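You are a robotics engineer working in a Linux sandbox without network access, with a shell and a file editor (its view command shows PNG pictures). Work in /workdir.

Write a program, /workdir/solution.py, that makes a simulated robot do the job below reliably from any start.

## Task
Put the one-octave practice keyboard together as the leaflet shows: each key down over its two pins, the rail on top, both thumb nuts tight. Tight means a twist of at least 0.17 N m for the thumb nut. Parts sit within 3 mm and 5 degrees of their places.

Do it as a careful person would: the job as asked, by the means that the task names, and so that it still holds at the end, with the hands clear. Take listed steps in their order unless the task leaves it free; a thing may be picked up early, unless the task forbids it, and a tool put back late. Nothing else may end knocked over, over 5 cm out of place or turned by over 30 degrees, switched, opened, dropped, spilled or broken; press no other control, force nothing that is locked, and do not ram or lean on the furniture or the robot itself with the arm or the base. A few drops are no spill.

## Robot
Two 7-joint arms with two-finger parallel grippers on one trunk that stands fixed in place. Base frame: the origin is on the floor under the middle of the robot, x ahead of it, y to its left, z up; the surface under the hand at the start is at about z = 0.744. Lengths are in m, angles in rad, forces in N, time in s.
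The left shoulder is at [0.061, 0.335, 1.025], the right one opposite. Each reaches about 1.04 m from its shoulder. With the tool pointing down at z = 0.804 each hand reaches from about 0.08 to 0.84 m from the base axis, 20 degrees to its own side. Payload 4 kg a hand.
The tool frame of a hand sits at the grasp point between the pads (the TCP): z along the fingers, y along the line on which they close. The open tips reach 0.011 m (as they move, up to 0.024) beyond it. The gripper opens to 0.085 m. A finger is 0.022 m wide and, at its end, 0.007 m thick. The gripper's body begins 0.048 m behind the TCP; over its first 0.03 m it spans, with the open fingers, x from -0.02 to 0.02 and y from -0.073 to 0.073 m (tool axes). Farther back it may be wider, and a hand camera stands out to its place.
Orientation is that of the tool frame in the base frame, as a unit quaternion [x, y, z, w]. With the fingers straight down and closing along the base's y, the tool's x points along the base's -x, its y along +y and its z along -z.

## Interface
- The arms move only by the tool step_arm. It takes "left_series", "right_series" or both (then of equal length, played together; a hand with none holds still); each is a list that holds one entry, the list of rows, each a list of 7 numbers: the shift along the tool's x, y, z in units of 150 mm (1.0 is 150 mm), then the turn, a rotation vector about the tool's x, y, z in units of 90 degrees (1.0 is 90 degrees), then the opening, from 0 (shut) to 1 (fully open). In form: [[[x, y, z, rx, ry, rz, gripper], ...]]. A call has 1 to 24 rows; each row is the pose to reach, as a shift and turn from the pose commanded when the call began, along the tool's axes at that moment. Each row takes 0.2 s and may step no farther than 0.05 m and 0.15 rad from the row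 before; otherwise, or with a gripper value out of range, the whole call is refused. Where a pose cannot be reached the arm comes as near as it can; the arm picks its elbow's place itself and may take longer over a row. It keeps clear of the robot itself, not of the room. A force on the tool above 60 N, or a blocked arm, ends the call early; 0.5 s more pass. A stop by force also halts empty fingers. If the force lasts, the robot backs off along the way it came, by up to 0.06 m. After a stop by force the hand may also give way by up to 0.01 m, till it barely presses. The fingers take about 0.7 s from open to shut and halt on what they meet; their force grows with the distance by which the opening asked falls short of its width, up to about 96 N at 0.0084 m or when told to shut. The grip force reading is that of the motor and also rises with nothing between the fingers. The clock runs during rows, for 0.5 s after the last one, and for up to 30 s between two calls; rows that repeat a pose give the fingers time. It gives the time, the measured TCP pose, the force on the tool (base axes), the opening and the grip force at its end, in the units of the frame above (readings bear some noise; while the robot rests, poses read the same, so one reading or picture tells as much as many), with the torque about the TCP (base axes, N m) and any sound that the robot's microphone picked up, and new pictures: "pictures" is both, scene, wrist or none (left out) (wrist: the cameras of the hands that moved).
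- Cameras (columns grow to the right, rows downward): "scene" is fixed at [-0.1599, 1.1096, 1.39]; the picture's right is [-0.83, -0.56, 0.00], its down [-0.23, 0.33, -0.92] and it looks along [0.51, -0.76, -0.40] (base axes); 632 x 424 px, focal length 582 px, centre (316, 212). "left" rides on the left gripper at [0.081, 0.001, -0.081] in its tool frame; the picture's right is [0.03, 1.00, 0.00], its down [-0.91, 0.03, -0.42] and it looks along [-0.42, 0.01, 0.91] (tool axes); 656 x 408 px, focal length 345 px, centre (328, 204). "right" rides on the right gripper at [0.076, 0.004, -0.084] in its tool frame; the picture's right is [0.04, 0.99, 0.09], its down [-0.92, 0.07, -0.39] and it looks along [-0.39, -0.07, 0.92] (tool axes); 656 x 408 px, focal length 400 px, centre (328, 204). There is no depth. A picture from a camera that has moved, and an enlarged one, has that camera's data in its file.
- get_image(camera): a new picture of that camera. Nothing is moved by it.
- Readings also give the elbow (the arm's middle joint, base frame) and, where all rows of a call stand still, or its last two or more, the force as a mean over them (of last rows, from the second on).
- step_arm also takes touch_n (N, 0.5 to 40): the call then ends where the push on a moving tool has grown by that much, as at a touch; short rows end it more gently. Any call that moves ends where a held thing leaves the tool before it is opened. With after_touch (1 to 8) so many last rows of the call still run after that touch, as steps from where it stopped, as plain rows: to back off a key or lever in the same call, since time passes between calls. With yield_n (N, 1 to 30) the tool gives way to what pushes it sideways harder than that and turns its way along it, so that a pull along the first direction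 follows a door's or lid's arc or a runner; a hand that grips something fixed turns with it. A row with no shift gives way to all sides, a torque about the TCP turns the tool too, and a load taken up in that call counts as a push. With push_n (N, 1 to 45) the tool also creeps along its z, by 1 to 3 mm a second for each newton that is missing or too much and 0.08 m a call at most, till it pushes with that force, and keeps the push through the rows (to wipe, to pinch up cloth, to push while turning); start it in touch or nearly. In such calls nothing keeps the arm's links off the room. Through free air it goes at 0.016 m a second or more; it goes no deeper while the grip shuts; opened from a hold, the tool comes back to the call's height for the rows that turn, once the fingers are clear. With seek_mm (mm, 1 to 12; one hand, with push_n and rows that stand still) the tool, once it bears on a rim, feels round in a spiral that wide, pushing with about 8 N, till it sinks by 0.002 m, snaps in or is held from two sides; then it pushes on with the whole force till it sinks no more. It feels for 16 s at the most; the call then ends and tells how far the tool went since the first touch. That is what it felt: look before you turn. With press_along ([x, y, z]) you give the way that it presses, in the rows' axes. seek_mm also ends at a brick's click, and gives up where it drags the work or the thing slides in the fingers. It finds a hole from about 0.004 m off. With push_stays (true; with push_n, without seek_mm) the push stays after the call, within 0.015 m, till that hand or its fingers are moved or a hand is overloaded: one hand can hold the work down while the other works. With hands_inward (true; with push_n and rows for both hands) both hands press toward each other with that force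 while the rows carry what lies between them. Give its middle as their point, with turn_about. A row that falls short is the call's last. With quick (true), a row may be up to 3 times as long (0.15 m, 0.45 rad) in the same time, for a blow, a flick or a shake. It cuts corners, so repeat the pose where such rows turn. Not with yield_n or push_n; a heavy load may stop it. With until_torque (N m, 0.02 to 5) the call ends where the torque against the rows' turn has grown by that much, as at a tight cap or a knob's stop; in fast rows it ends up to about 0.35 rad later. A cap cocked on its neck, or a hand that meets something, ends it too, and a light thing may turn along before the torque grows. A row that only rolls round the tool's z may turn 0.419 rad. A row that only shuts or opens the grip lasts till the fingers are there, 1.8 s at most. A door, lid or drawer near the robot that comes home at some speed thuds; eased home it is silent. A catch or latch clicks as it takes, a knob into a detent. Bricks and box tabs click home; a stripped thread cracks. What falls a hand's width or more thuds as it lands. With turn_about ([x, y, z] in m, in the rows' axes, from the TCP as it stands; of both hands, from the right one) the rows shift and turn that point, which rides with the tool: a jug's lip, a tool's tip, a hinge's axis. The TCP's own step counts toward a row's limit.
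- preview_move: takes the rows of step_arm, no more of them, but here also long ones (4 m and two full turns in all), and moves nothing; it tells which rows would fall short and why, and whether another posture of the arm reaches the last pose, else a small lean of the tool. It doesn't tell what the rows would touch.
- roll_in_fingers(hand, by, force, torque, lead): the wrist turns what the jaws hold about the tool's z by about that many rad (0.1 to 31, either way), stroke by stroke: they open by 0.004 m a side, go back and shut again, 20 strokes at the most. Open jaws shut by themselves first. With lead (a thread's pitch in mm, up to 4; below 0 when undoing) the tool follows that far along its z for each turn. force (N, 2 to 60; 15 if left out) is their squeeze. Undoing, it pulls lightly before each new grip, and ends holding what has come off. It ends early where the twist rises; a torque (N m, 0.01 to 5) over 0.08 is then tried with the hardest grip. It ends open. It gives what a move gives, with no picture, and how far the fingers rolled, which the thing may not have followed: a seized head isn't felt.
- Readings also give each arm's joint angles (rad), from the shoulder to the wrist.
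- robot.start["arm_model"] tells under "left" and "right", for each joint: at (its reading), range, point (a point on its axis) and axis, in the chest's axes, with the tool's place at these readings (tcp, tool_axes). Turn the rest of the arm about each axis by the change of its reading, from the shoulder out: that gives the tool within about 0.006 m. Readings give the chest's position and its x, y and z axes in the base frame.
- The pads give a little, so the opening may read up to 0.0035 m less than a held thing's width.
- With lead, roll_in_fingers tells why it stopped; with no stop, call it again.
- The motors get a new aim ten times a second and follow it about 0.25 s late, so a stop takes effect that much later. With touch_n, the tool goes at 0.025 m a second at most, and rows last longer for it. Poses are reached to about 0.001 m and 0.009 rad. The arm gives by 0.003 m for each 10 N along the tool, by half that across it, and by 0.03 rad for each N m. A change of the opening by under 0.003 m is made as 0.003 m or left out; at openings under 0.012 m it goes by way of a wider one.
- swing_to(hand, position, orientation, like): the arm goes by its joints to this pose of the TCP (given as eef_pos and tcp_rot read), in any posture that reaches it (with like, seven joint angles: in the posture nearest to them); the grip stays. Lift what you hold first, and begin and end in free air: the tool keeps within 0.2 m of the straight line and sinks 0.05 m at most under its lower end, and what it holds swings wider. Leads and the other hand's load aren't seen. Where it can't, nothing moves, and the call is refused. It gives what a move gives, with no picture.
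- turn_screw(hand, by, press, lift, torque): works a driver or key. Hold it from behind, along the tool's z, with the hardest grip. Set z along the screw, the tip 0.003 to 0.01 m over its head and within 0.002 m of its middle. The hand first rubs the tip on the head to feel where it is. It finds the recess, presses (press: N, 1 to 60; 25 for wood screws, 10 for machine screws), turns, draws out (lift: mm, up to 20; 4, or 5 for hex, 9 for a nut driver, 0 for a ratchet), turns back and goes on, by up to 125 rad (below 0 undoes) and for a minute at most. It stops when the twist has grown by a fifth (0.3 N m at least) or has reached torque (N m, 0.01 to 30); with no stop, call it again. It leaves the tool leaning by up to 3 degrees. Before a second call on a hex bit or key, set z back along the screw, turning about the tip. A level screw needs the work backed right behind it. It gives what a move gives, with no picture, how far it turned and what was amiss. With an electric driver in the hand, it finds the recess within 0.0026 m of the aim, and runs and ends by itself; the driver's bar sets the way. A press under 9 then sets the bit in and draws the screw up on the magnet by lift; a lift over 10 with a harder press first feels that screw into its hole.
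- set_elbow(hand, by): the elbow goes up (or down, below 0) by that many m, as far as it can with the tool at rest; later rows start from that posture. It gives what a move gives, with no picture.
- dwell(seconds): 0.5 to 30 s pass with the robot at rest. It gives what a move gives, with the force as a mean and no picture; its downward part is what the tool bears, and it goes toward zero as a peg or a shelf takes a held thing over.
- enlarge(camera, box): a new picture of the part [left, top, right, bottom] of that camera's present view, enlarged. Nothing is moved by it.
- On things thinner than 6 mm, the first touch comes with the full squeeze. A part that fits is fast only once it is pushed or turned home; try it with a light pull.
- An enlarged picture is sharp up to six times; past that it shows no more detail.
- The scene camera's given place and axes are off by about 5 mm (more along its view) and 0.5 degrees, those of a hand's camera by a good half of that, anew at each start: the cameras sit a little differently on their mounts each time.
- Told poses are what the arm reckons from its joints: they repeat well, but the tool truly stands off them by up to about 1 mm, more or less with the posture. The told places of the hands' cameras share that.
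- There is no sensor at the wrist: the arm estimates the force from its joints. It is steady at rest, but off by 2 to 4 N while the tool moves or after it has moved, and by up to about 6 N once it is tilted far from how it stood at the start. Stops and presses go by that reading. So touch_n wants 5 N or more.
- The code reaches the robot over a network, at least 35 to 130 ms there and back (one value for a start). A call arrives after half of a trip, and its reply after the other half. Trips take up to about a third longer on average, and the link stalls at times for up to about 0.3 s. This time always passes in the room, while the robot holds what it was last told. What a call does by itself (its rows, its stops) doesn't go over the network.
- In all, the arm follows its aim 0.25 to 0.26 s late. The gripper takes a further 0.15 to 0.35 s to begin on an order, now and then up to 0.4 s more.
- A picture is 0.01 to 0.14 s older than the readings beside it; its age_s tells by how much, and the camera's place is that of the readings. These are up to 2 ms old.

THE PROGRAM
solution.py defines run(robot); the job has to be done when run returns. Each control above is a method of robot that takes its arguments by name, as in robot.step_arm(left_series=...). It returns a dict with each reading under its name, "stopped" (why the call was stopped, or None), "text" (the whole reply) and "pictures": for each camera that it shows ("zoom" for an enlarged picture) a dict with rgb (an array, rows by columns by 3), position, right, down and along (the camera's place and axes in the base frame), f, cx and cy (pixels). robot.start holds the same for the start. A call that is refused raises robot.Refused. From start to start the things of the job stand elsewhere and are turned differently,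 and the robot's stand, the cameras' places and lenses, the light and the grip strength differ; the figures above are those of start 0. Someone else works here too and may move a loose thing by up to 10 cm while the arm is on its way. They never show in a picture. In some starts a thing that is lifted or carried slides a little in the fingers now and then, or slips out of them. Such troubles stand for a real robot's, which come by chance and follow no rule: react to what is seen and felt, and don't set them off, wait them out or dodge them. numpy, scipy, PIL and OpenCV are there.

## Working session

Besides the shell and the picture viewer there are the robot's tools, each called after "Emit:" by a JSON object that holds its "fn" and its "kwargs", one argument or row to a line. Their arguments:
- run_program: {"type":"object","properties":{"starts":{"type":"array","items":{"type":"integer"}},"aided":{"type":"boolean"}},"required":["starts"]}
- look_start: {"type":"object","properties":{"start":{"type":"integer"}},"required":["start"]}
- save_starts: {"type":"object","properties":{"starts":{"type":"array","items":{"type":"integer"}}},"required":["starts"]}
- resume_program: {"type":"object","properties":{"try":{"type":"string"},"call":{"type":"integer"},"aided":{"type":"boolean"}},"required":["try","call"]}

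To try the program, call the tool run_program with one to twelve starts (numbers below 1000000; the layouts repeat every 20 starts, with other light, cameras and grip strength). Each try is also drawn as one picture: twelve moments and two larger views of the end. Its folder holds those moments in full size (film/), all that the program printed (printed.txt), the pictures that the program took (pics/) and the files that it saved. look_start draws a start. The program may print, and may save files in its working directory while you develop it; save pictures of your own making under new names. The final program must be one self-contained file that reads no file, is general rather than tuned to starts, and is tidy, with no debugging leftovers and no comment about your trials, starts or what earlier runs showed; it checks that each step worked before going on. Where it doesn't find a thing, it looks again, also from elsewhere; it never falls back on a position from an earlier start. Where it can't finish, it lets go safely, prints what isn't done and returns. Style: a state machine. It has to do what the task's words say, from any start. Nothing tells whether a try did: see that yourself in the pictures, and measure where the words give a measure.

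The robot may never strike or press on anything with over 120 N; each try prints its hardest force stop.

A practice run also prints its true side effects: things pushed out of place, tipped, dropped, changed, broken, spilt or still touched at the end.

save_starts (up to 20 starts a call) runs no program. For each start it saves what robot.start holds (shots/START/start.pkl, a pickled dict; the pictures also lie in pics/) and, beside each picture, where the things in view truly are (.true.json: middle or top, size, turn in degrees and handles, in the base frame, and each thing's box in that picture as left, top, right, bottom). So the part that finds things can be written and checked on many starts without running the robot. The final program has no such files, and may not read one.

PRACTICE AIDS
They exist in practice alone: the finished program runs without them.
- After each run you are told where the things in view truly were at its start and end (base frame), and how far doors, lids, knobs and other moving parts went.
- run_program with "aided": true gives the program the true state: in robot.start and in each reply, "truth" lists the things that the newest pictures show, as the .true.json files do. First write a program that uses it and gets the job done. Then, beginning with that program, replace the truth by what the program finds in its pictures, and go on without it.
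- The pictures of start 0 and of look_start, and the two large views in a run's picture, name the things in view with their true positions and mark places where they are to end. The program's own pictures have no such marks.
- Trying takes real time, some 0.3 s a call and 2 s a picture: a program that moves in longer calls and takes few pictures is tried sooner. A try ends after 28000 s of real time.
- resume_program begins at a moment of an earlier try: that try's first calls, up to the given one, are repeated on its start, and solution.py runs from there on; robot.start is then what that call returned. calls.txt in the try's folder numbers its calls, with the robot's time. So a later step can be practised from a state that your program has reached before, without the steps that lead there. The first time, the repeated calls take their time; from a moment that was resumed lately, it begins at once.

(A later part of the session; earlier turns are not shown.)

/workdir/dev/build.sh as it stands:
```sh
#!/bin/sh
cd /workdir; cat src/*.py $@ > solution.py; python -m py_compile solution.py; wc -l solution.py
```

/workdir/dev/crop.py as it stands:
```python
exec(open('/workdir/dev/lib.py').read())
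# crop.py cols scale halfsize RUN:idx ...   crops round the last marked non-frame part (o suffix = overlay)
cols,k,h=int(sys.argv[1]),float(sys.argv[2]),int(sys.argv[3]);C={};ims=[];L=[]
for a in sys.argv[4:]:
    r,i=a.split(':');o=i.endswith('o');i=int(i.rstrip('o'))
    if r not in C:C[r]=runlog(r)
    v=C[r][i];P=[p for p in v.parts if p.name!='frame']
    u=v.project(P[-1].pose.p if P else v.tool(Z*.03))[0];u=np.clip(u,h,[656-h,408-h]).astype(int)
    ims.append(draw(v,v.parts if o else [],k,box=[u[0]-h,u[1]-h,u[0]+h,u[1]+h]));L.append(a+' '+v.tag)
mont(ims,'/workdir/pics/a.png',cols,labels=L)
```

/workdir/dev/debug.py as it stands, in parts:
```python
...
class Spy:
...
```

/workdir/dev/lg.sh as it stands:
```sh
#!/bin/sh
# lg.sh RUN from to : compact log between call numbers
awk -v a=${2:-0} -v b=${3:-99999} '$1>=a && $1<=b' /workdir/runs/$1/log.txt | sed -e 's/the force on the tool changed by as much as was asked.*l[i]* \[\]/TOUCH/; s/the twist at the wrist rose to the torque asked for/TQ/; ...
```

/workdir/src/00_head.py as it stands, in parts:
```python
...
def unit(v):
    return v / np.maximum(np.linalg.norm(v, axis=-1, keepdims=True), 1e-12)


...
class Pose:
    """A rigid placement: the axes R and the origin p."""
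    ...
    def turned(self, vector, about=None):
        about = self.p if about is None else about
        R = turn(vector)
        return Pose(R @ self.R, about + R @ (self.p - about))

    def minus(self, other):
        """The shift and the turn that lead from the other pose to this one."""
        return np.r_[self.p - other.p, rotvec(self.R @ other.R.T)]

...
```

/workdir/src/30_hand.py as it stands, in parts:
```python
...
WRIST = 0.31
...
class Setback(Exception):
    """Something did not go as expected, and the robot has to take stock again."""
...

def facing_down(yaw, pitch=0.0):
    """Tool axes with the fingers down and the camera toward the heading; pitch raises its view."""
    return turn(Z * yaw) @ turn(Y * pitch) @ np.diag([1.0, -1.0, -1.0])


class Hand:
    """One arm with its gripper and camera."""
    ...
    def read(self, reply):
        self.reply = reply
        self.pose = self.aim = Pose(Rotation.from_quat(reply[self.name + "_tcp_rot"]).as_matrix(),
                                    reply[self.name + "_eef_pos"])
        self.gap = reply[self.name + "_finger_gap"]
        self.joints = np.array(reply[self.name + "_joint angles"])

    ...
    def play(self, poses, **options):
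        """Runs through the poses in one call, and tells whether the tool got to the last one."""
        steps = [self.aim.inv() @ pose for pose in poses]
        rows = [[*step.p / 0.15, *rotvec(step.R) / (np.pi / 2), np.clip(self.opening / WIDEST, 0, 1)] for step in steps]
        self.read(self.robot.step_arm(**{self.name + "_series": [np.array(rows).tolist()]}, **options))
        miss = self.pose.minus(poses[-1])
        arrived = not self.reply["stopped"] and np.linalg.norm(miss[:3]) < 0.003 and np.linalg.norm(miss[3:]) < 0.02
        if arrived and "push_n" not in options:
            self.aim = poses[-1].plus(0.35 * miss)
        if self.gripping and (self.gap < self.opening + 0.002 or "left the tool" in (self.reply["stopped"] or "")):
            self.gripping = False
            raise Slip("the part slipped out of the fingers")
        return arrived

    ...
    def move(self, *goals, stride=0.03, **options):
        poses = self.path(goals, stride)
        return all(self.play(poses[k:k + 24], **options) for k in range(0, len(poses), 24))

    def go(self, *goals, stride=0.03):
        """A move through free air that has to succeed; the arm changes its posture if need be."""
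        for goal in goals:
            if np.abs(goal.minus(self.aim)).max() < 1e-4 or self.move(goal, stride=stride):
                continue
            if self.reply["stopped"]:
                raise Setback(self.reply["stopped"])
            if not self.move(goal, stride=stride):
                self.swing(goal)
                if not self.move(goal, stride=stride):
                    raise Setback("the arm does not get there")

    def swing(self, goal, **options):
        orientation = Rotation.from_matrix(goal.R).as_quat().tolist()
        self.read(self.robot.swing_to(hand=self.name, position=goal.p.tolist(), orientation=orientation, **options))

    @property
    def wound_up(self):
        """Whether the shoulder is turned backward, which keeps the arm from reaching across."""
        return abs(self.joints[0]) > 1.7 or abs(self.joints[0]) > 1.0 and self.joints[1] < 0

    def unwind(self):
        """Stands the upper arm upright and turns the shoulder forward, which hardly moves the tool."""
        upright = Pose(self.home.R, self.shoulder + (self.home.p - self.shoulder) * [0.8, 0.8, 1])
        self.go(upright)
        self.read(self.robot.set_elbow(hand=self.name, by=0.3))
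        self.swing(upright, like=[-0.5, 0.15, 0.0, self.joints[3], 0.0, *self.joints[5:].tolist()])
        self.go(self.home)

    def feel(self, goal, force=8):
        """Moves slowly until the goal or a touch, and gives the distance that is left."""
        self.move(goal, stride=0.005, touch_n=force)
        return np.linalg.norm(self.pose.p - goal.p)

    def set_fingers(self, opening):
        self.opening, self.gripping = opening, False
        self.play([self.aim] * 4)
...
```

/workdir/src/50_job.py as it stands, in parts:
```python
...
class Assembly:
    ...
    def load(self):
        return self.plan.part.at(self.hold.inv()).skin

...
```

View /workdir/pics/a.png

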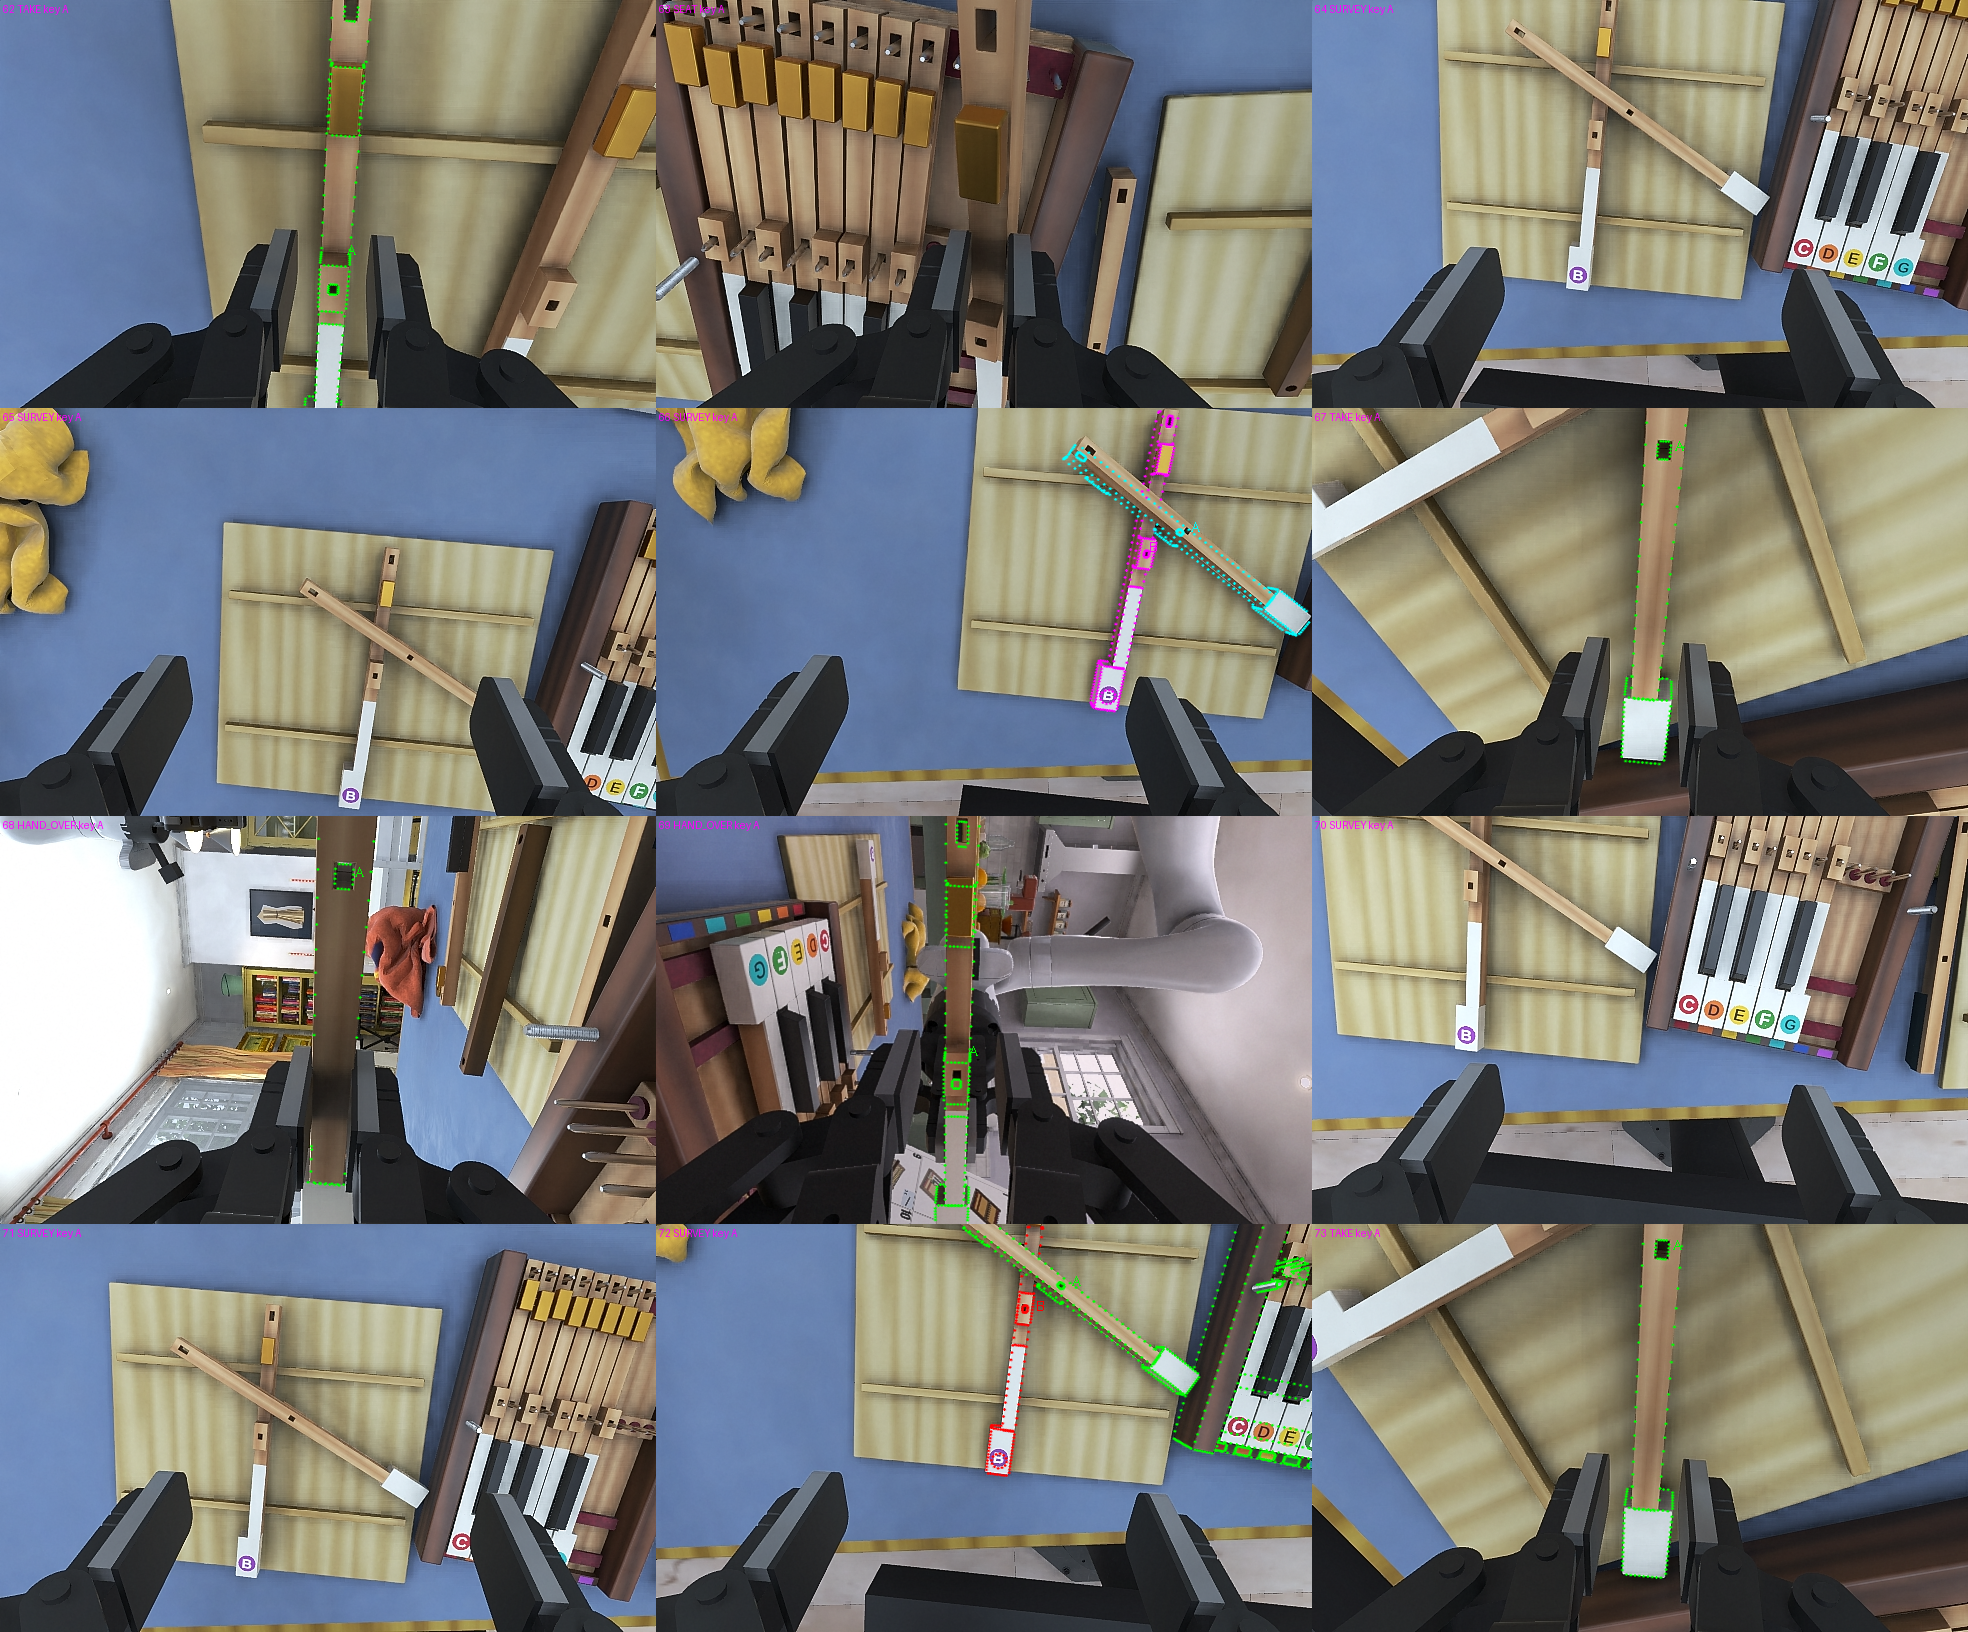

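```bash
cd /workdir && for r in runs/020_start* runs/016_start*; do echo "== $r"; grep -E "SHORT|swing_to|set_elbow|SETBACK" $r/log.txt | sed 's/  */ /g' | cut -c1-190; done
```

```text
== runs/020_start13
== runs/020_start14
 421 947.5 SHORT right [ 0.46 -0.53 1.07] [ 2.4 -0.92 -1.6 1.99 4.43 4.4 ] [-0.115, 0.344, 0.515, 1.395, -0.178, 1.438, 0.639]
== runs/020_start15
 52 147.4 SETBACK
 182 367.6 SHORT right [ 0.47 -0.53 1.07] [ 1.68 -0.17 3.18 -1.32 -2.42 0.12] [-0.405, 0.332, 0.077, 1.365, -0.03, 1.435, 0.471]
 192 383.7 SETBACK
 370 759.6 SHORT left [0.46 0.56 1.08] [-3.1 -1.5 1.9 2. -2. 4. ] [-0.918, 0.414, -0.639, 1.304, 0.243, 1.499, 0.302]
== runs/020_start18
 166 347.7 SETBACK
 287 554.0 SHORT right [ 0.46 -0.56 1.08] [ 2.2 -1.5 -1.9 6. -2. 0. ] [-0.159, 0.38, 0.559, 1.326, -0.202, 1.492, 0.702]
== runs/020_start3
 371 691.2 SETBACK
 448 988.8 SHORT right [ 0.46 -0.5 1.07] [-3.61 -0.49 -1.84 5.67 1.35 -0.06] [0.36, 0.443, 1.19, 1.492, -0.415, 1.489, 0.827]
== runs/020_start42
 160 337.6 SHORT right [ 0.46 -0.55 1.08] [ 3.2 -1. -1.5 4. 0. 6. ] [-0.555, 0.358, -0.056, 1.314, 0.016, 1.475, 0.508]
 168 352.2 SETBACK
 266 566.2 SHORT left [ 0.58 -0.02 0.87] [-4.46 23.43 -1.45 -1.68 -3.45 -3.59] [1.068, 1.389, 1.81, 1.15, 1.642, -1.859, -3.06]
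 267 567.0 SHORT left [ 0.58 -0.02 0.87] [ -5.16 21.13 -1.15 6.21 2.69 -13.58] [1.066, 1.388, 1.808, 1.134, 1.648, -1.862, -3.063]
 268 584.5 swing_to [] [[0.5782, -0.0167, 0.8706]]
 270 586.0 SETBACK
 271 589.0 SHORT left [0.52 0.41 0.87] [ 20.55 -139.81 0.44 6. -4.24 12.29] [0.211, 0.588, 0.122, 1.651, 3.065, -0.904, 3.056]
 272 589.7 SHORT left [0.52 0.41 0.87] [ 19.55 -136.81 0.94 7.98 -2.23 22.29] [0.209, 0.585, 0.126, 1.656, 3.063, -0.901, 3.054]
 273 595.2 swing_to stopped (left hand): the held thing left the tool; the commanded pose is now the measured one [] [[0.5163, 0.3083, 0.8509]]
 274 600.6 SETBACK
 303 675.6 SETBACK
 324 743.5 set_elbow [] [[0.3802, 0.5117, 1.0803]]
 325 750.8 swing_to [] [[0.3803, 0.5118, 1.08]]
== runs/020_start5
 410 966.5 SHORT right [0.44 0.26 0.83] [ -1.3 -0.8 -4.9 13.22 -15.89 0.88] [1.058, 1.044, 0.038, 0.864, 0.077, 1.098, -0.691]
 412 970.6 SHORT right [0.44 0.26 0.89] [ 1.06 -6.9 -9.34 -19.32 5.47 -17.18] [1.054, 1.004, 0.044, 0.784, 0.075, 1.239, -0.688]
== runs/020_start9
 210 381.4 SETBACK
 266 483.9 SHORT left [0.46 0.56 1.08] [-1.4 -1.4 2.6 -0. -2. 6. ] [-0.241, 0.351, 0.414, 1.332, -0.141, 1.485, 0.639]
 358 638.0 SHORT right [ 0.72 -0.36 0.78] [ 0.07 0.13 3.66 5.99 -4. 6.33] [-0.098, 1.101, -0.134, 0.873, 0.122, 1.171, -0.003]
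 358 638.0 SETBACK
 359 639.1 SHORT right [ 0.72 -0.36 0.82] [ 0.32 0.18 -3.7 -1.99 -2.01 -0.01] [-0.096, 1.07, -0.133, 0.852, 0.12, 1.222, -0.003]
 379 668.6 SETBACK
== runs/016_start11
 11 28.3 set_elbow [] [[0.3844, 0.5027, 1.079]]
 12 35.0 swing_to [] [[0.3842, 0.5031, 1.0796]]
 220 479.5 SHORT right [ 0.46 -0.56 1.08] [2.6 1. 1.8 2. 4. 8. ] [0.044, 0.445, 0.901, 1.314, -0.342, 1.545, 0.826]
 316 658.5 SETBACK
 321 668.3 SETBACK
 392 972.6 SHORT right [0.41 0.2 0.86] [ 3. 0.19 -2.24 -5.63 1.76 -5.93] [1.222, 0.995, 0.595, 0.976, -0.506, 1.304, -0.677]
 418 1398.7 SETBACK
 518 1578.9 set_elbow [] [[0.3816, -0.5109, 1.0799]]
 519 1585.6 swing_to [] [[0.3816, -0.5112, 1.0797]]
 537 1620.7 set_elbow [] [[0.3842, 0.5025, 1.0803]]
 538 1627.9 swing_to [] [[0.3844, 0.5027, 1.0798]]
 557 1661.3 SETBACK
 668 1872.7 set_elbow [] [[0.3854, 0.5031, 1.0793]]
 669 1879.9 swing_to [] [[0.3843, 0.503, 1.0795]]
 688 1913.7 SETBACK
== runs/016_start12
 320 656.1 SETBACK
== runs/016_start2
 123 303.2 SHORT right [ 0.46 -0.55 1.08] [-3.5 -1. -2.7 2. -4. -4. ] [-0.576, 0.346, -0.073, 1.335, 0.021, 1.459, 0.499]
 150 347.3 SHORT right [ 0.54 -0.25 0.8 ] [ 1.01 1.06 2.78 1.18 -0.98 0.89] [0.077, 0.721, -0.157, 1.695, 0.178, 0.742, -0.234]
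 151 349.0 SHORT right [ 0.54 -0.25 0.8 ] [-0.8 -1.2 -2.7 0. 0. 0. ] [0.075, 0.724, -0.157, 1.7, 0.18, 0.731, -0.234]
 151 349.0 SETBACK
 236 503.9 SETBACK
 333 682.1 SETBACK
== runs/016_start6
 388 935.9 SETBACK
 402 966.5 SETBACK
```

```bash
cd /workdir && python - <<'E'
import pickle
d=pickle.load(open('runs/020_start42/out.pkl','rb'))
import pprint
m=d['start']['arm_model']
for k in m:
    print(k)
    pprint.pprint(m[k],width=200)
E
```

```text
left
{'at': [0.0548, 0.57509, -0.6339, 1.24512, 0.33196, 1.4214, 2.48291],
 'axis': [[0.0, 0.0, -1.0], [0.0548, 0.9985, 0.0], [0.543, -0.0298, 0.8392], [0.5404, 0.7773, -0.3221], [0.7827, -0.6049, -0.1466], [0.6116, 0.7912, 0.0003], [0.0021, -0.0012, -1.0]],
 'point': [[0.06, 0.33, -0.1284], [0.0603, 0.3354, 0.0], [0.1749, 0.3355, 0.1765], [0.2857, 0.3242, 0.3552], [0.4454, 0.1932, 0.3267], [0.5282, 0.129, 0.3111], [0.5284, 0.1287, 0.1437]],
 'range': [[-3.05433, 3.05433], [-2.19911, 2.19911], [-3.05433, 3.05433], [0.03491, 2.53073], [-3.05433, 3.05433], [-2.04204, 2.04204], [-3.05433, 3.05433]],
 'slides': [False, False, False, False, False, False, False],
 'tcp': [0.5287, 0.1285, 0.0016],
 'tool_axes': [[-1.0, -0.0006, -0.0021], [-0.0006, 1.0, -0.0012], [0.0021, -0.0012, -1.0]]}
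right
{'at': [-0.70651, 0.48642, -1.30044, 1.44496, 0.4674, 1.55648, 2.57349],
 'axis': [[0.0, 0.0, 1.0], [0.6491, 0.7607, 0.0], [-0.3556, 0.3034, -0.884], [-0.4747, 0.7562, 0.4504], [-0.8434, -0.5371, 0.0129], [-0.5372, 0.8435, -0.0001], [-0.0013, -0.0007, 1.0]],
 'point': [[0.06, -0.33, -0.1284], [0.0565, -0.3341, 0.0], [0.1272, -0.4028, 0.186], [0.199, -0.4618, 0.3748], [0.3717, -0.345, 0.375], [0.461, -0.288, 0.3737], [0.4611, -0.2877, 0.2062]],
 'range': [[-3.05433, 3.05433], [-2.19911, 2.19911], [-3.05433, 3.05433], [0.03491, 2.53073], [-3.05433, 3.05433], [-2.04204, 2.04204], [-3.05433, 3.05433]],
 'slides': [False, False, False, False, False, False, False],
 'tcp': [0.4613, -0.2876, 0.0642],
 'tool_axes': [[-1.0, 0.001, -0.0013], [0.001, 1.0, 0.0007], [0.0013, 0.0007, -1.0]]}
```

```bash
cd /workdir && dev/lg.sh 020_start3 355 410; echo ......; dev/lg.sh 020_start9 350 420
```

```text
 357 671.9 close pic 81 nut(536 -340 739 h-0 t0 q0.00) sup 0.67 col 1.00
 360 677.0 squeeze pic 81 23.2 0.0232 77.9 [0.4, 0.1, 0.8]
 364 682.3 SEAT right thumb nut [-0.29 0.35 0.34 0.62] [0.5 0.72 0.84 0.56]
 368 688.1 grip pic 82 [ 0.28 -0.13 -0.29 3.18 4. -0. ] 0.59
 368 688.1 frame pic 82 True [-0.01 0.1 0.55 -0.4 -0.42 1.27] 0.84
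 371 691.2 SETBACK
 371 691.2 RECOVER right thumb nut
 371 691.2 SET_DOWN right thumb nut [-0.29 0.35 0.34 0.62] [ 1.26 0.8 0.88 -0.22]
 375 701.3 step_arm stopped in row 20 (right hand): the force on the tool changed by as much as was asked; the commanded pose now [] [[0.5422, -0.3439, 0.7683]]
 377 704.3 RECOVER right thumb nut
 378 705.7 SURVEY right thumb nut
 391 723.9 scan pic 86 [ 0.54 -0.34 0.77] new gone hints nut(520 18 796 h-4 t169 q0.60)
 391 723.9 CHOOSE right thumb nut [-0.29 0.35 0.34 0.62] [ 1.07 -0.02 1.45 0.36]
 391 723.9 plan nut(545 -343 744 h0 t0 q0.92) right cost 0.00 x 0 rot [0. 0. 0.] slant 0.00 open 34.2 
 391 723.9 TAKE right thumb nut
 396 733.8 close pic 87 nut(544 -343 743 h-0 t0 q0.00) sup 0.88 col 1.00
 399 739.0 squeeze pic 87 23.2 0.0232 77.7 [-0.6, -1.1, -1.2]
 403 744.9 SEAT right thumb nut [-0.29 0.35 0.34 0.62] [0.57 0.8 1.02 0.68]
 407 750.6 grip pic 88 [-0.38 -0.25 0.17 1.46 -4.97 0. ] 0.81
 407 750.6 frame pic 88 True [ 0.05 0.13 0.08 -0.05 -0.02 -0.31] 0.84
 410 753.7 grip pic 89 [-0.48 -0.28 0.14 1.81 -7.39 0. ] 0.82
 410 753.7 frame pic 89 True [ 0.18 0.15 0.42 0.76 0.7 -2.32] 0.83
......
 350 623.2 lower True [-0.23 -0.25 2.34 -0.45 -2.47 1.17] [0.0, 2.3, 1.9]
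 352 626.9 CHECK rail
 353 627.7 frame pic 84 True [-0.27 0.27 0.5 -0.28 1.79 -0.59] 0.71
 353 627.7 seated pic 84 rail [0.35 0.63 1.15] [-0.35 0.38 0.5 ] 0.72 col 1.00
 353 627.7 CHOOSE right thumb nut [-0.22 0.37 0.46 0.67] [ 0.49 1.03 -0.53 0.99]
 353 627.7 plan nut(725 -360 753 h0 t0 q0.78) right cost 0.00 x 0 rot [0. 0. 0.] slant 0.00 open 34.4 
 353 627.7 TAKE right thumb nut
 356 635.0 close pic 85 nut(724 -360 753 h-0 t0 q0.00) sup 0.88 col 1.00
 358 638.0 SHORT right [ 0.72 -0.36 0.78] [ 0.07 0.13 3.66 5.99 -4. 6.33] [-0.098, 1.101, -0.134, 0.873, 0.122, 1.171, -0.003]
 358 638.0 SETBACK
 358 638.0 RECOVER right thumb nut
 359 639.1 SHORT right [ 0.72 -0.36 0.82] [ 0.32 0.18 -3.7 -1.99 -2.01 -0.01] [-0.096, 1.07, -0.133, 0.852, 0.12, 1.222, -0.003]
 359 639.1 SURVEY right thumb nut
 368 650.4 scan pic 88 [ 0.72 -0.36 0.75] new gone hints
 368 650.4 CHOOSE right thumb nut [-0.22 0.37 0.46 0.67] [-0.44 0.58 -0.31 0.47]
 368 650.4 plan nut(725 -360 754 h0 t0 q0.79) right cost 0.00 x 0 rot [0. 0. 0.] slant 0.00 open 34.4 
 368 650.4 TAKE right thumb nut
 371 656.1 close pic 89 nut(724 -360 754 h-0 t0 q0.00) sup 0.88 col 1.00
 373 659.5 step_arm stopped in row 5 (right hand): TOUCH [[0.724, -0.3604, 0.7866]]
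 374 661.4 squeeze pic 89 23.4 0.024 70.4 [-0.8, 3.2, 2.7]
 376 664.0 SEAT right thumb nut [-0.22 0.37 0.46 0.67] [-0.1 1.02 -0.15 -0. ]
 379 668.6 SETBACK
 379 668.6 RECOVER right thumb nut
 379 668.6 SET_DOWN right thumb nut [-0.22 0.37 0.46 0.67] [ 0.46 0.89 -0.07 -0.76]
 381 676.2 step_arm stopped in row 20 (right hand): the force on the tool changed by as much as was asked; the commanded pose now [] [[0.7261, -0.3598, 0.7875]]
 383 679.3 RECOVER right thumb nut
 384 680.5 SURVEY right thumb nut
 393 691.5 scan pic 93 [ 0.73 -0.36 0.79] new gone hints nut(699 3 794 h-30 t14 q0.45)
 393 691.5 CHOOSE right thumb nut [-0.22 0.37 0.46 0.67] [-0.41 0.58 -0.28 0.47]
 393 691.5 plan nut(726 -359 753 h0 t0 q0.82) right cost 0.08 x 0 rot [ 0. -0.52 0. ] slant 0.00 open 34.4 
 393 691.5 TAKE right thumb nut
 396 698.1 close pic 94 nut(725 -358 753 h0 t0 q0.00) sup 0.83 col 1.00
 399 703.1 squeeze pic 94 23.4 0.024 70.3 [2.9, 1.3, 2.3]
 401 705.6 SEAT right thumb nut [-0.22 0.37 0.46 0.67] [-0.05 1.02 -0.02 -0.49]
 404 710.2 grip pic 95 [-0.17 0.17 0.17 -2.99 -2.19 0. ] 0.82
 404 710.2 frame pic 95 True [ 0.02 -0.37 -0.36 -0.28 -0.8 -1.04] 0.67
 407 713.2 grip pic 96 [-0.22 0.21 0.16 -4.27 -2.56 0. ] 0.82
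 407 713.2 frame pic 96 True [ 0.31 0.24 0.11 0.34 -0.77 2.18] 0.63
 409 715.6 lower True [-0.44 -0.28 0.64 0.75 -2.09 4.02] [2.1, 1.0, 0.5]
 411 718.9 CHECK right thumb nut
 412 719.6 frame pic 97 True [-0.09 -0.27 -0.12 -0.36 0.57 0.06] 0.66
 412 719.6 seated pic 97 nut [0.18 0.47 1.69] [ 0.18 -0.47 1.69] 0.81 col 1.00
 412 719.6 TIGHTEN right thumb nut
 414 722.9 frame pic 98 True [-0.09 0.03 -0.32 0.64 -1.4 0.57] 0.79
 414 722.9 seated pic 98 nut [0.46 0.25 1.95] [ 0.46 -0.25 1.93] 0.87 col 1.00
 417 786.0 roll_in_fingers ['fingers rolled: 13.998', 'strokes: 6'] [[0.6096, -0.0381, 0.8395]]
 418 846.8 roll_in_fingers ['fingers rolled: 13.963', 'strokes: 5'] [[0.6102, -0.0391, 0.8372]]
 419 923.0 roll_in_fingers TQ ['fingers rolled: 12.689', 'strokes: 7'] [[0.6101, -0.0392, 0.8353]]
 420 934.7 roll_in_fingers TQ ['fingers rolled: 0.0', 'strokes: 2'] [[0.61, -0.0392, 0.8353]]
```

```bash
cd /workdir && python dev/crop.py 4 3 75 020_start3:81o 020_start3:82o 020_start3:83 020_start3:88o 020_start9:85o 020_start9:89o 020_start9:90 020_start9:95o 020_start3:81 020_start3:82 020_start3:87o 020_start9:95; grep -n "nut" runs/020_start3/log.txt | head -8 | cut -c1-250
```

```text
5:  30   80.7     scan pic 9 [0.44 0.29 0.74] new gone hints G(453 -45 766 h5 t55 q0.45) black(462 -87 752 h-175 t1 q0.88) rail(471 -66 747 h5 t1 q0.51) nut(380 -104 744 h4 t61 q0.60)
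6:  38  102.9     scan pic 12 [0.46 0.52 0.74] new gone hints rail(403 195 777 h-4 t36 q0.53) nut(706 631 737 h-32 t16 q0.47)
9:  45  127.9     scan pic 15 [ 0.42 -0.1   0.74] new gone hints nut(285 208 797 h-88 t74 q0.48)
205: 353  663.0 CHOOSE right thumb nut [-0.29  0.35  0.34  0.62] [1.12 0.83 0.48 0.89]
206: 353  663.0     plan nut(541 -344 737 h0 t0 q0.73) right cost 0.00 x 0 rot [0. 0. 0.] slant 0.00 open 34.2  
207: 353  663.0 TAKE right thumb nut
208: 357  671.9     close pic 81 nut(536 -340 739 h-0 t0 q0.00) sup 0.67 col 1.00
210: 364  682.3 SEAT right thumb nut [-0.29  0.35  0.34  0.62] [0.5  0.72 0.84 0.56]
```

View /workdir/pics/a.png

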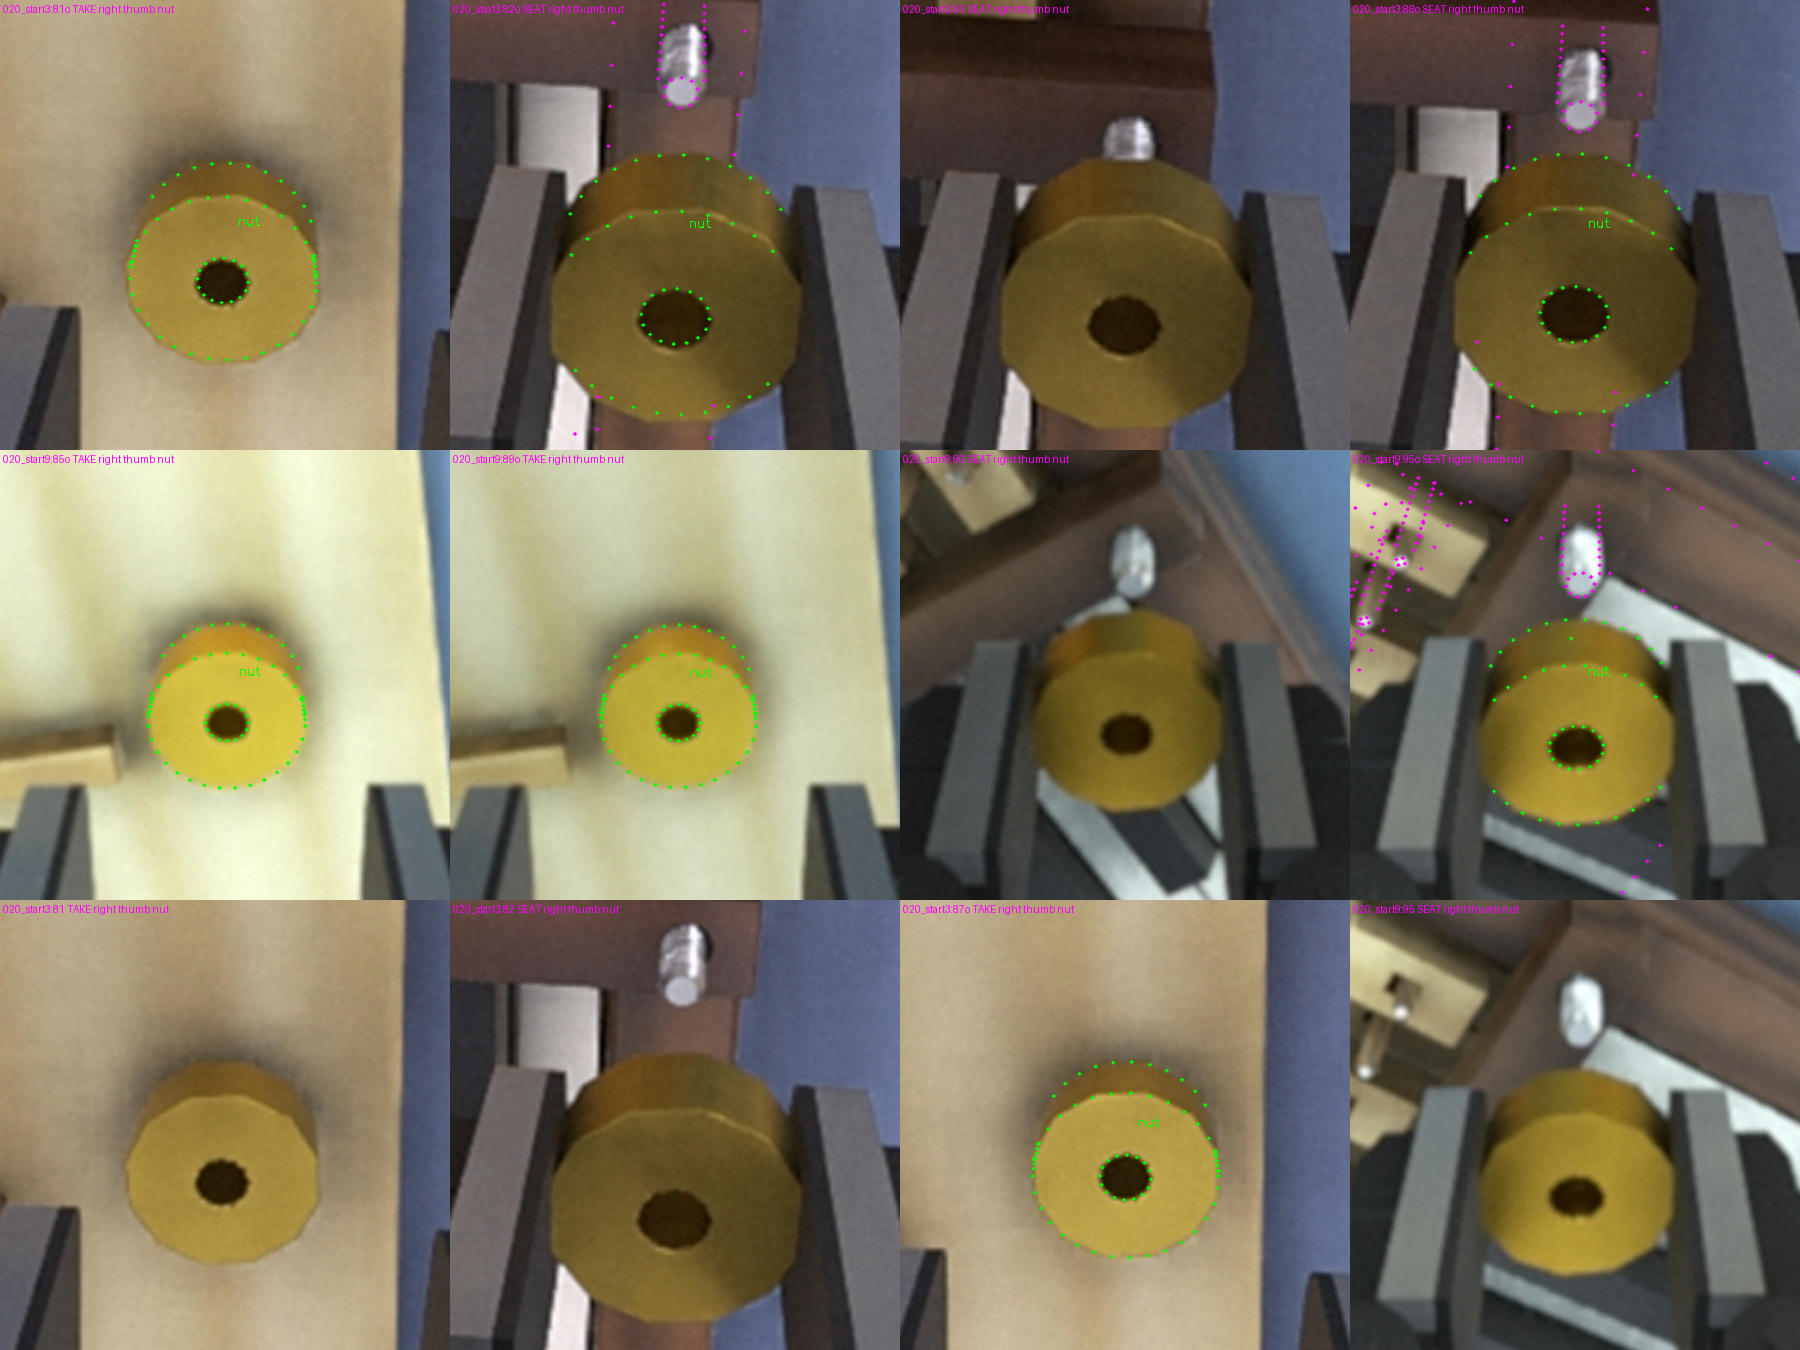

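```bash
cd /workdir
cp -r src src_v020
python - <<'E'
import re
p='src/30_hand.py';s=open(p).read()
a=s.index('    def go(self');b=s.index('    def feel(self')
s=s[:a]+'''    def go(self, *goals, stride=0.03):
        """A move through free air that has to succeed."""
        for goal in goals:
            if np.abs(goal.minus(self.aim)).max() < 1e-4 or self.move(goal, stride=stride):
                continue
            if self.reply["stopped"] or not self.move(goal, stride=stride):
                raise Setback(self.reply["stopped"]) if self.reply["stopped"] else Stuck("the arm does not get there")

    def swing(self, goal, **options):
        orientation = Rotation.from_matrix(goal.R).as_quat().tolist()
        self.read(self.robot.swing_to(hand=self.name, position=goal.p.tolist(), orientation=orientation, **options))

    @property
    def wound_up(self):
        """Whether the shoulder or the wrist is turned backward, which keeps the arm from reaching across."""
        return abs(self.joints[0]) > (1.7 if self.joints[1] > 0 else 1.0) or self.joints[5] < 0

    def unwind(self):
        """Goes home high above the table and takes the usual posture there.

        With the upper arm upright and the wrist straight, these joints turn while the tool hardly moves.
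        """
        upright = Pose(self.home.R, self.shoulder + (self.home.p - self.shoulder) * [0.8, 0.8, 1])
        self.move(Pose(self.aim.R, [*self.aim.p[:2], self.home.p[2]]))
        if not self.move(upright) and self.pose.p[2] > self.home.p[2] - 0.05:
            self.swing(upright)
        self.go(upright)
        self.read(self.robot.set_elbow(hand=self.name, by=0.3))
        if self.joints[5] < 0:
            wrist = upright(-Z * WRIST)
            hinge = unit(np.cross(wrist - self.shoulder, Z))
            self.go(upright.turned(hinge * (abs(self.joints[5]) - 0.2), wrist))
        self.swing(self.aim, like=[-0.5, 0.15, 0.0, self.joints[3], 0.0, abs(self.joints[5]), 0.5])
        self.go(self.home)

'''+s[b:]
s=s.replace('''def facing_down(''','''class Stuck(Setback):
    """The arm has run into a joint's limit."""


def facing_down(''',1)
s=s.replace("np.linalg.norm(miss[:3]) < 0.003 and np.linalg.norm(miss[3:]) < 0.02","np.linalg.norm(miss[:3]) < 0.005 and np.linalg.norm(miss[3:]) < 0.025")
open(p,'w').write(s)
E
cat > dev/exp7.py <<'E'
def run(robot):
    H=[Hand(Spy(robot),n) for n in('left','right')]
    for h in H: h.go(Pose(h.aim.R,[*h.aim.p[:2],h.home.p[2]]),h.home)
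    try:
      for h in H:
        s=h.side
        old=h.read
        def rd(r,h=h,old=old): old(r);print(h.name,r['time_s'],h.pose.p,h.joints,r['stopped'])
        h.read=rd
        h.go(Pose(facing_down(0),[.42,.2*s,.90]))
        z=-Y*s;x=-X
        h.go(Pose(np.transpose([x,np.cross(z,x),z]),[.488,.03*s,.92]))
        h.go(h.aim@Pose(p=-Z*.14))
        h.go(h.home);print('wound',h.wound_up)
        try: h.unwind()
        except Exception as e: print('EXC',e)
        print('wound',h.wound_up)
    finally: print('\n'.join(TXT))
E
dev/build.sh dev/debug.py dev/exp7.py
```

```text
1583 solution.py
```

Emit:
{"fn": "run_program", "kwargs": {
  "starts": [42],
  "aided": true
}}

```text
start 42: the program ran to its end; ended at 103 s after 32 calls; force stops 0; side effects: none; picture: runs/021_start42/film.png
truly, at the start (base frame, m): keyboard frame middle [0.521, 0.029, 0.781], turned -88.0 degrees; white key middle [0.554, 0.519, 0.758], turned 99.0 degrees; white key middle [0.433, 0.273, 0.774], turned 94.0 degrees; white key middle [0.477, 0.193, 0.774], turned -85.0 degrees; white key middle [0.467, 0.229, 0.774], turned -92.0 degrees; white key middle [0.466, 0.369, 0.774], turned -86.0 degrees; white key middle [0.466, 0.408, 0.774], turned -89.0 degrees; white key middle [0.467, 0.322, 0.774], turned -92.0 degrees; black key middle [0.463, -0.09, 0.758], turned 95.0 degrees; black key middle [0.503, -0.177, 0.775], turned 97.0 degrees; black key middle [0.519, -0.354, 0.775], turned -75.0 degrees; black key middle [0.509, -0.253, 0.775], turned -85.0 degrees; black key middle [0.517, -0.313, 0.775], turned 100.0 degrees; key rail middle [0.526, -0.208, 0.768], turned 9.0 degrees; thumb nut middle [0.377, -0.416, 0.761], turned 14.0 degrees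; thumb nut middle [0.632, -0.385, 0.761], turned 160.0 degrees
truly, at the end (base frame, m): keyboard frame middle [0.521, 0.029, 0.781], turned -88.0 degrees; white key middle [0.554, 0.519, 0.758], turned 99.0 degrees; white key middle [0.433, 0.273, 0.774], turned 94.0 degrees; white key middle [0.477, 0.193, 0.774], turned -85.0 degrees; white key middle [0.467, 0.229, 0.774], turned -92.0 degrees; white key middle [0.466, 0.369, 0.774], turned -86.0 degrees; white key middle [0.466, 0.408, 0.774], turned -89.0 degrees; white key middle [0.467, 0.322, 0.774], turned -92.0 degrees; black key middle [0.463, -0.09, 0.758], turned 95.0 degrees; black key middle [0.503, -0.177, 0.775], turned 97.0 degrees; black key middle [0.519, -0.354, 0.775], turned -75.0 degrees; black key middle [0.509, -0.253, 0.775], turned -85.0 degrees; black key middle [0.517, -0.313, 0.775], turned 100.0 degrees; key rail middle [0.526, -0.208, 0.768], turned 9.0 degrees; thumb nut middle [0.377, -0.416, 0.761], turned 14.0 degrees; yellow napkin middle [0.59, 0.695, 0.761], its own corners [[0.469, 0.723, 0.75], [0.517, 0.642, 0.746], [0.66, 0.607, 0.749], [0.614, 0.756, 0.75]], 33% lying open
left 18.2 [0.42 0.2  0.9 ] [ 0.27  0.37 -0.1   1.94  0.05  0.85 -0.4 ] None
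left 23.9 [0.7  0.21 0.91] [ 0.71  0.79  0.9   2.01  0.87 -0.79  0.52] None
left 27.6 [0.49 0.03 0.92] [ 0.2   1.09  0.33  1.9   1.47 -1.84  1.37] None
left 29.2 [0.49 0.17 0.92] [-0.26  1.08  0.12  1.8   1.85 -1.75  1.35] None
left 34.7 [0.64 0.58 1.02] [ 0.14  0.54  0.91  1.63  2.19 -0.7  -0.71] None
left 38.5 [0.46 0.56 1.08] [ 0.25  0.65  1.45  1.34  2.5  -1.68 -2.05] None
wound True
left 39.3 [0.46 0.56 1.08] [ 0.24  0.65  1.45  1.34  2.5  -1.68 -2.04] None
left 40.8 [0.38 0.51 1.08] [ 0.56  0.49  1.67  1.63  2.65 -1.58 -2.01] None
left 41.6 [0.38 0.51 1.08] [ 0.55  0.5   1.67  1.62  2.65 -1.58 -2.02] None
left 43.8 [0.38 0.51 1.08] [ 0.26  0.18  0.95  1.61  2.99 -1.43 -2.44] None
left 47.0 [0.64 0.65 1.29] [ 0.04  0.15  0.66  1.61  2.48 -0.23 -2.04] None
left 55.4 [0.64 0.65 1.29] [-0.56  0.14 -0.05  1.6  -0.04  0.18  0.56] None
left 58.3 [0.46 0.55 1.08] [-0.52  0.36 -0.01  1.31  0.01  1.48  0.51] None
wound False
right 61.7 [ 0.42 -0.2   0.9 ] [-0.08  0.43 -0.57  1.93  0.3   0.87 -0.65] None
right 67.2 [ 0.7  -0.21  0.91] [-0.42  0.8  -0.8   1.97  2.62  0.48 -0.6 ] None
right 71.0 [ 0.49 -0.03  0.92] [-0.72  1.6  -1.22  1.86  2.64 -0.51  0.71] None
right 72.7 [ 0.49 -0.17  0.92] [-0.96  1.47 -1.06  1.77  2.68 -0.9   0.68] None
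right 78.8 [ 0.64 -0.58  1.01] [-0.17  0.44  0.39  1.63  2.62 -0.53 -1.02] None
right 83.4 [ 0.46 -0.55  1.08] [ 0.13  0.48  1.07  1.35  2.72 -1.56 -2.24] None
wound True
right 84.2 [ 0.46 -0.55  1.08] [ 0.13  0.48  1.07  1.34  2.72 -1.56 -2.24] None
right 85.5 [ 0.38 -0.51  1.08] [ 0.44  0.21  1.19  1.64  2.94 -1.43 -2.37] None
right 86.3 [ 0.38 -0.51  1.08] [ 0.45  0.21  1.19  1.64  2.95 -1.42 -2.38] None
right 88.1 [ 0.38 -0.51  1.08] [ 0.07  0.14  0.69  1.63  3.05 -1.41 -2.51] None
right 91.0 [ 0.63 -0.65  1.28] [-0.03  0.14  0.57  1.62  2.66 -0.23 -2.2 ] None
right 99.7 [ 0.63 -0.65  1.28] [-0.52  0.13 -0.01  1.61 -0.02  0.2   0.53] None
right 102.7 [ 0.46 -0.55  1.08] [-0.52  0.35  0.    1.32 -0.01  1.48  0.53] None
wound False
  16   43.8     set_elbow  [] [[0.3809, 0.5119, 1.0805]]
  18   55.4     swing_to  [] [[0.6358, 0.6522, 1.2856]]
  29   88.1     set_elbow  [] [[0.3765, -0.5102, 1.0803]]
  31   99.7     swing_to  [] [[0.6302, -0.6503, 1.279]]
```

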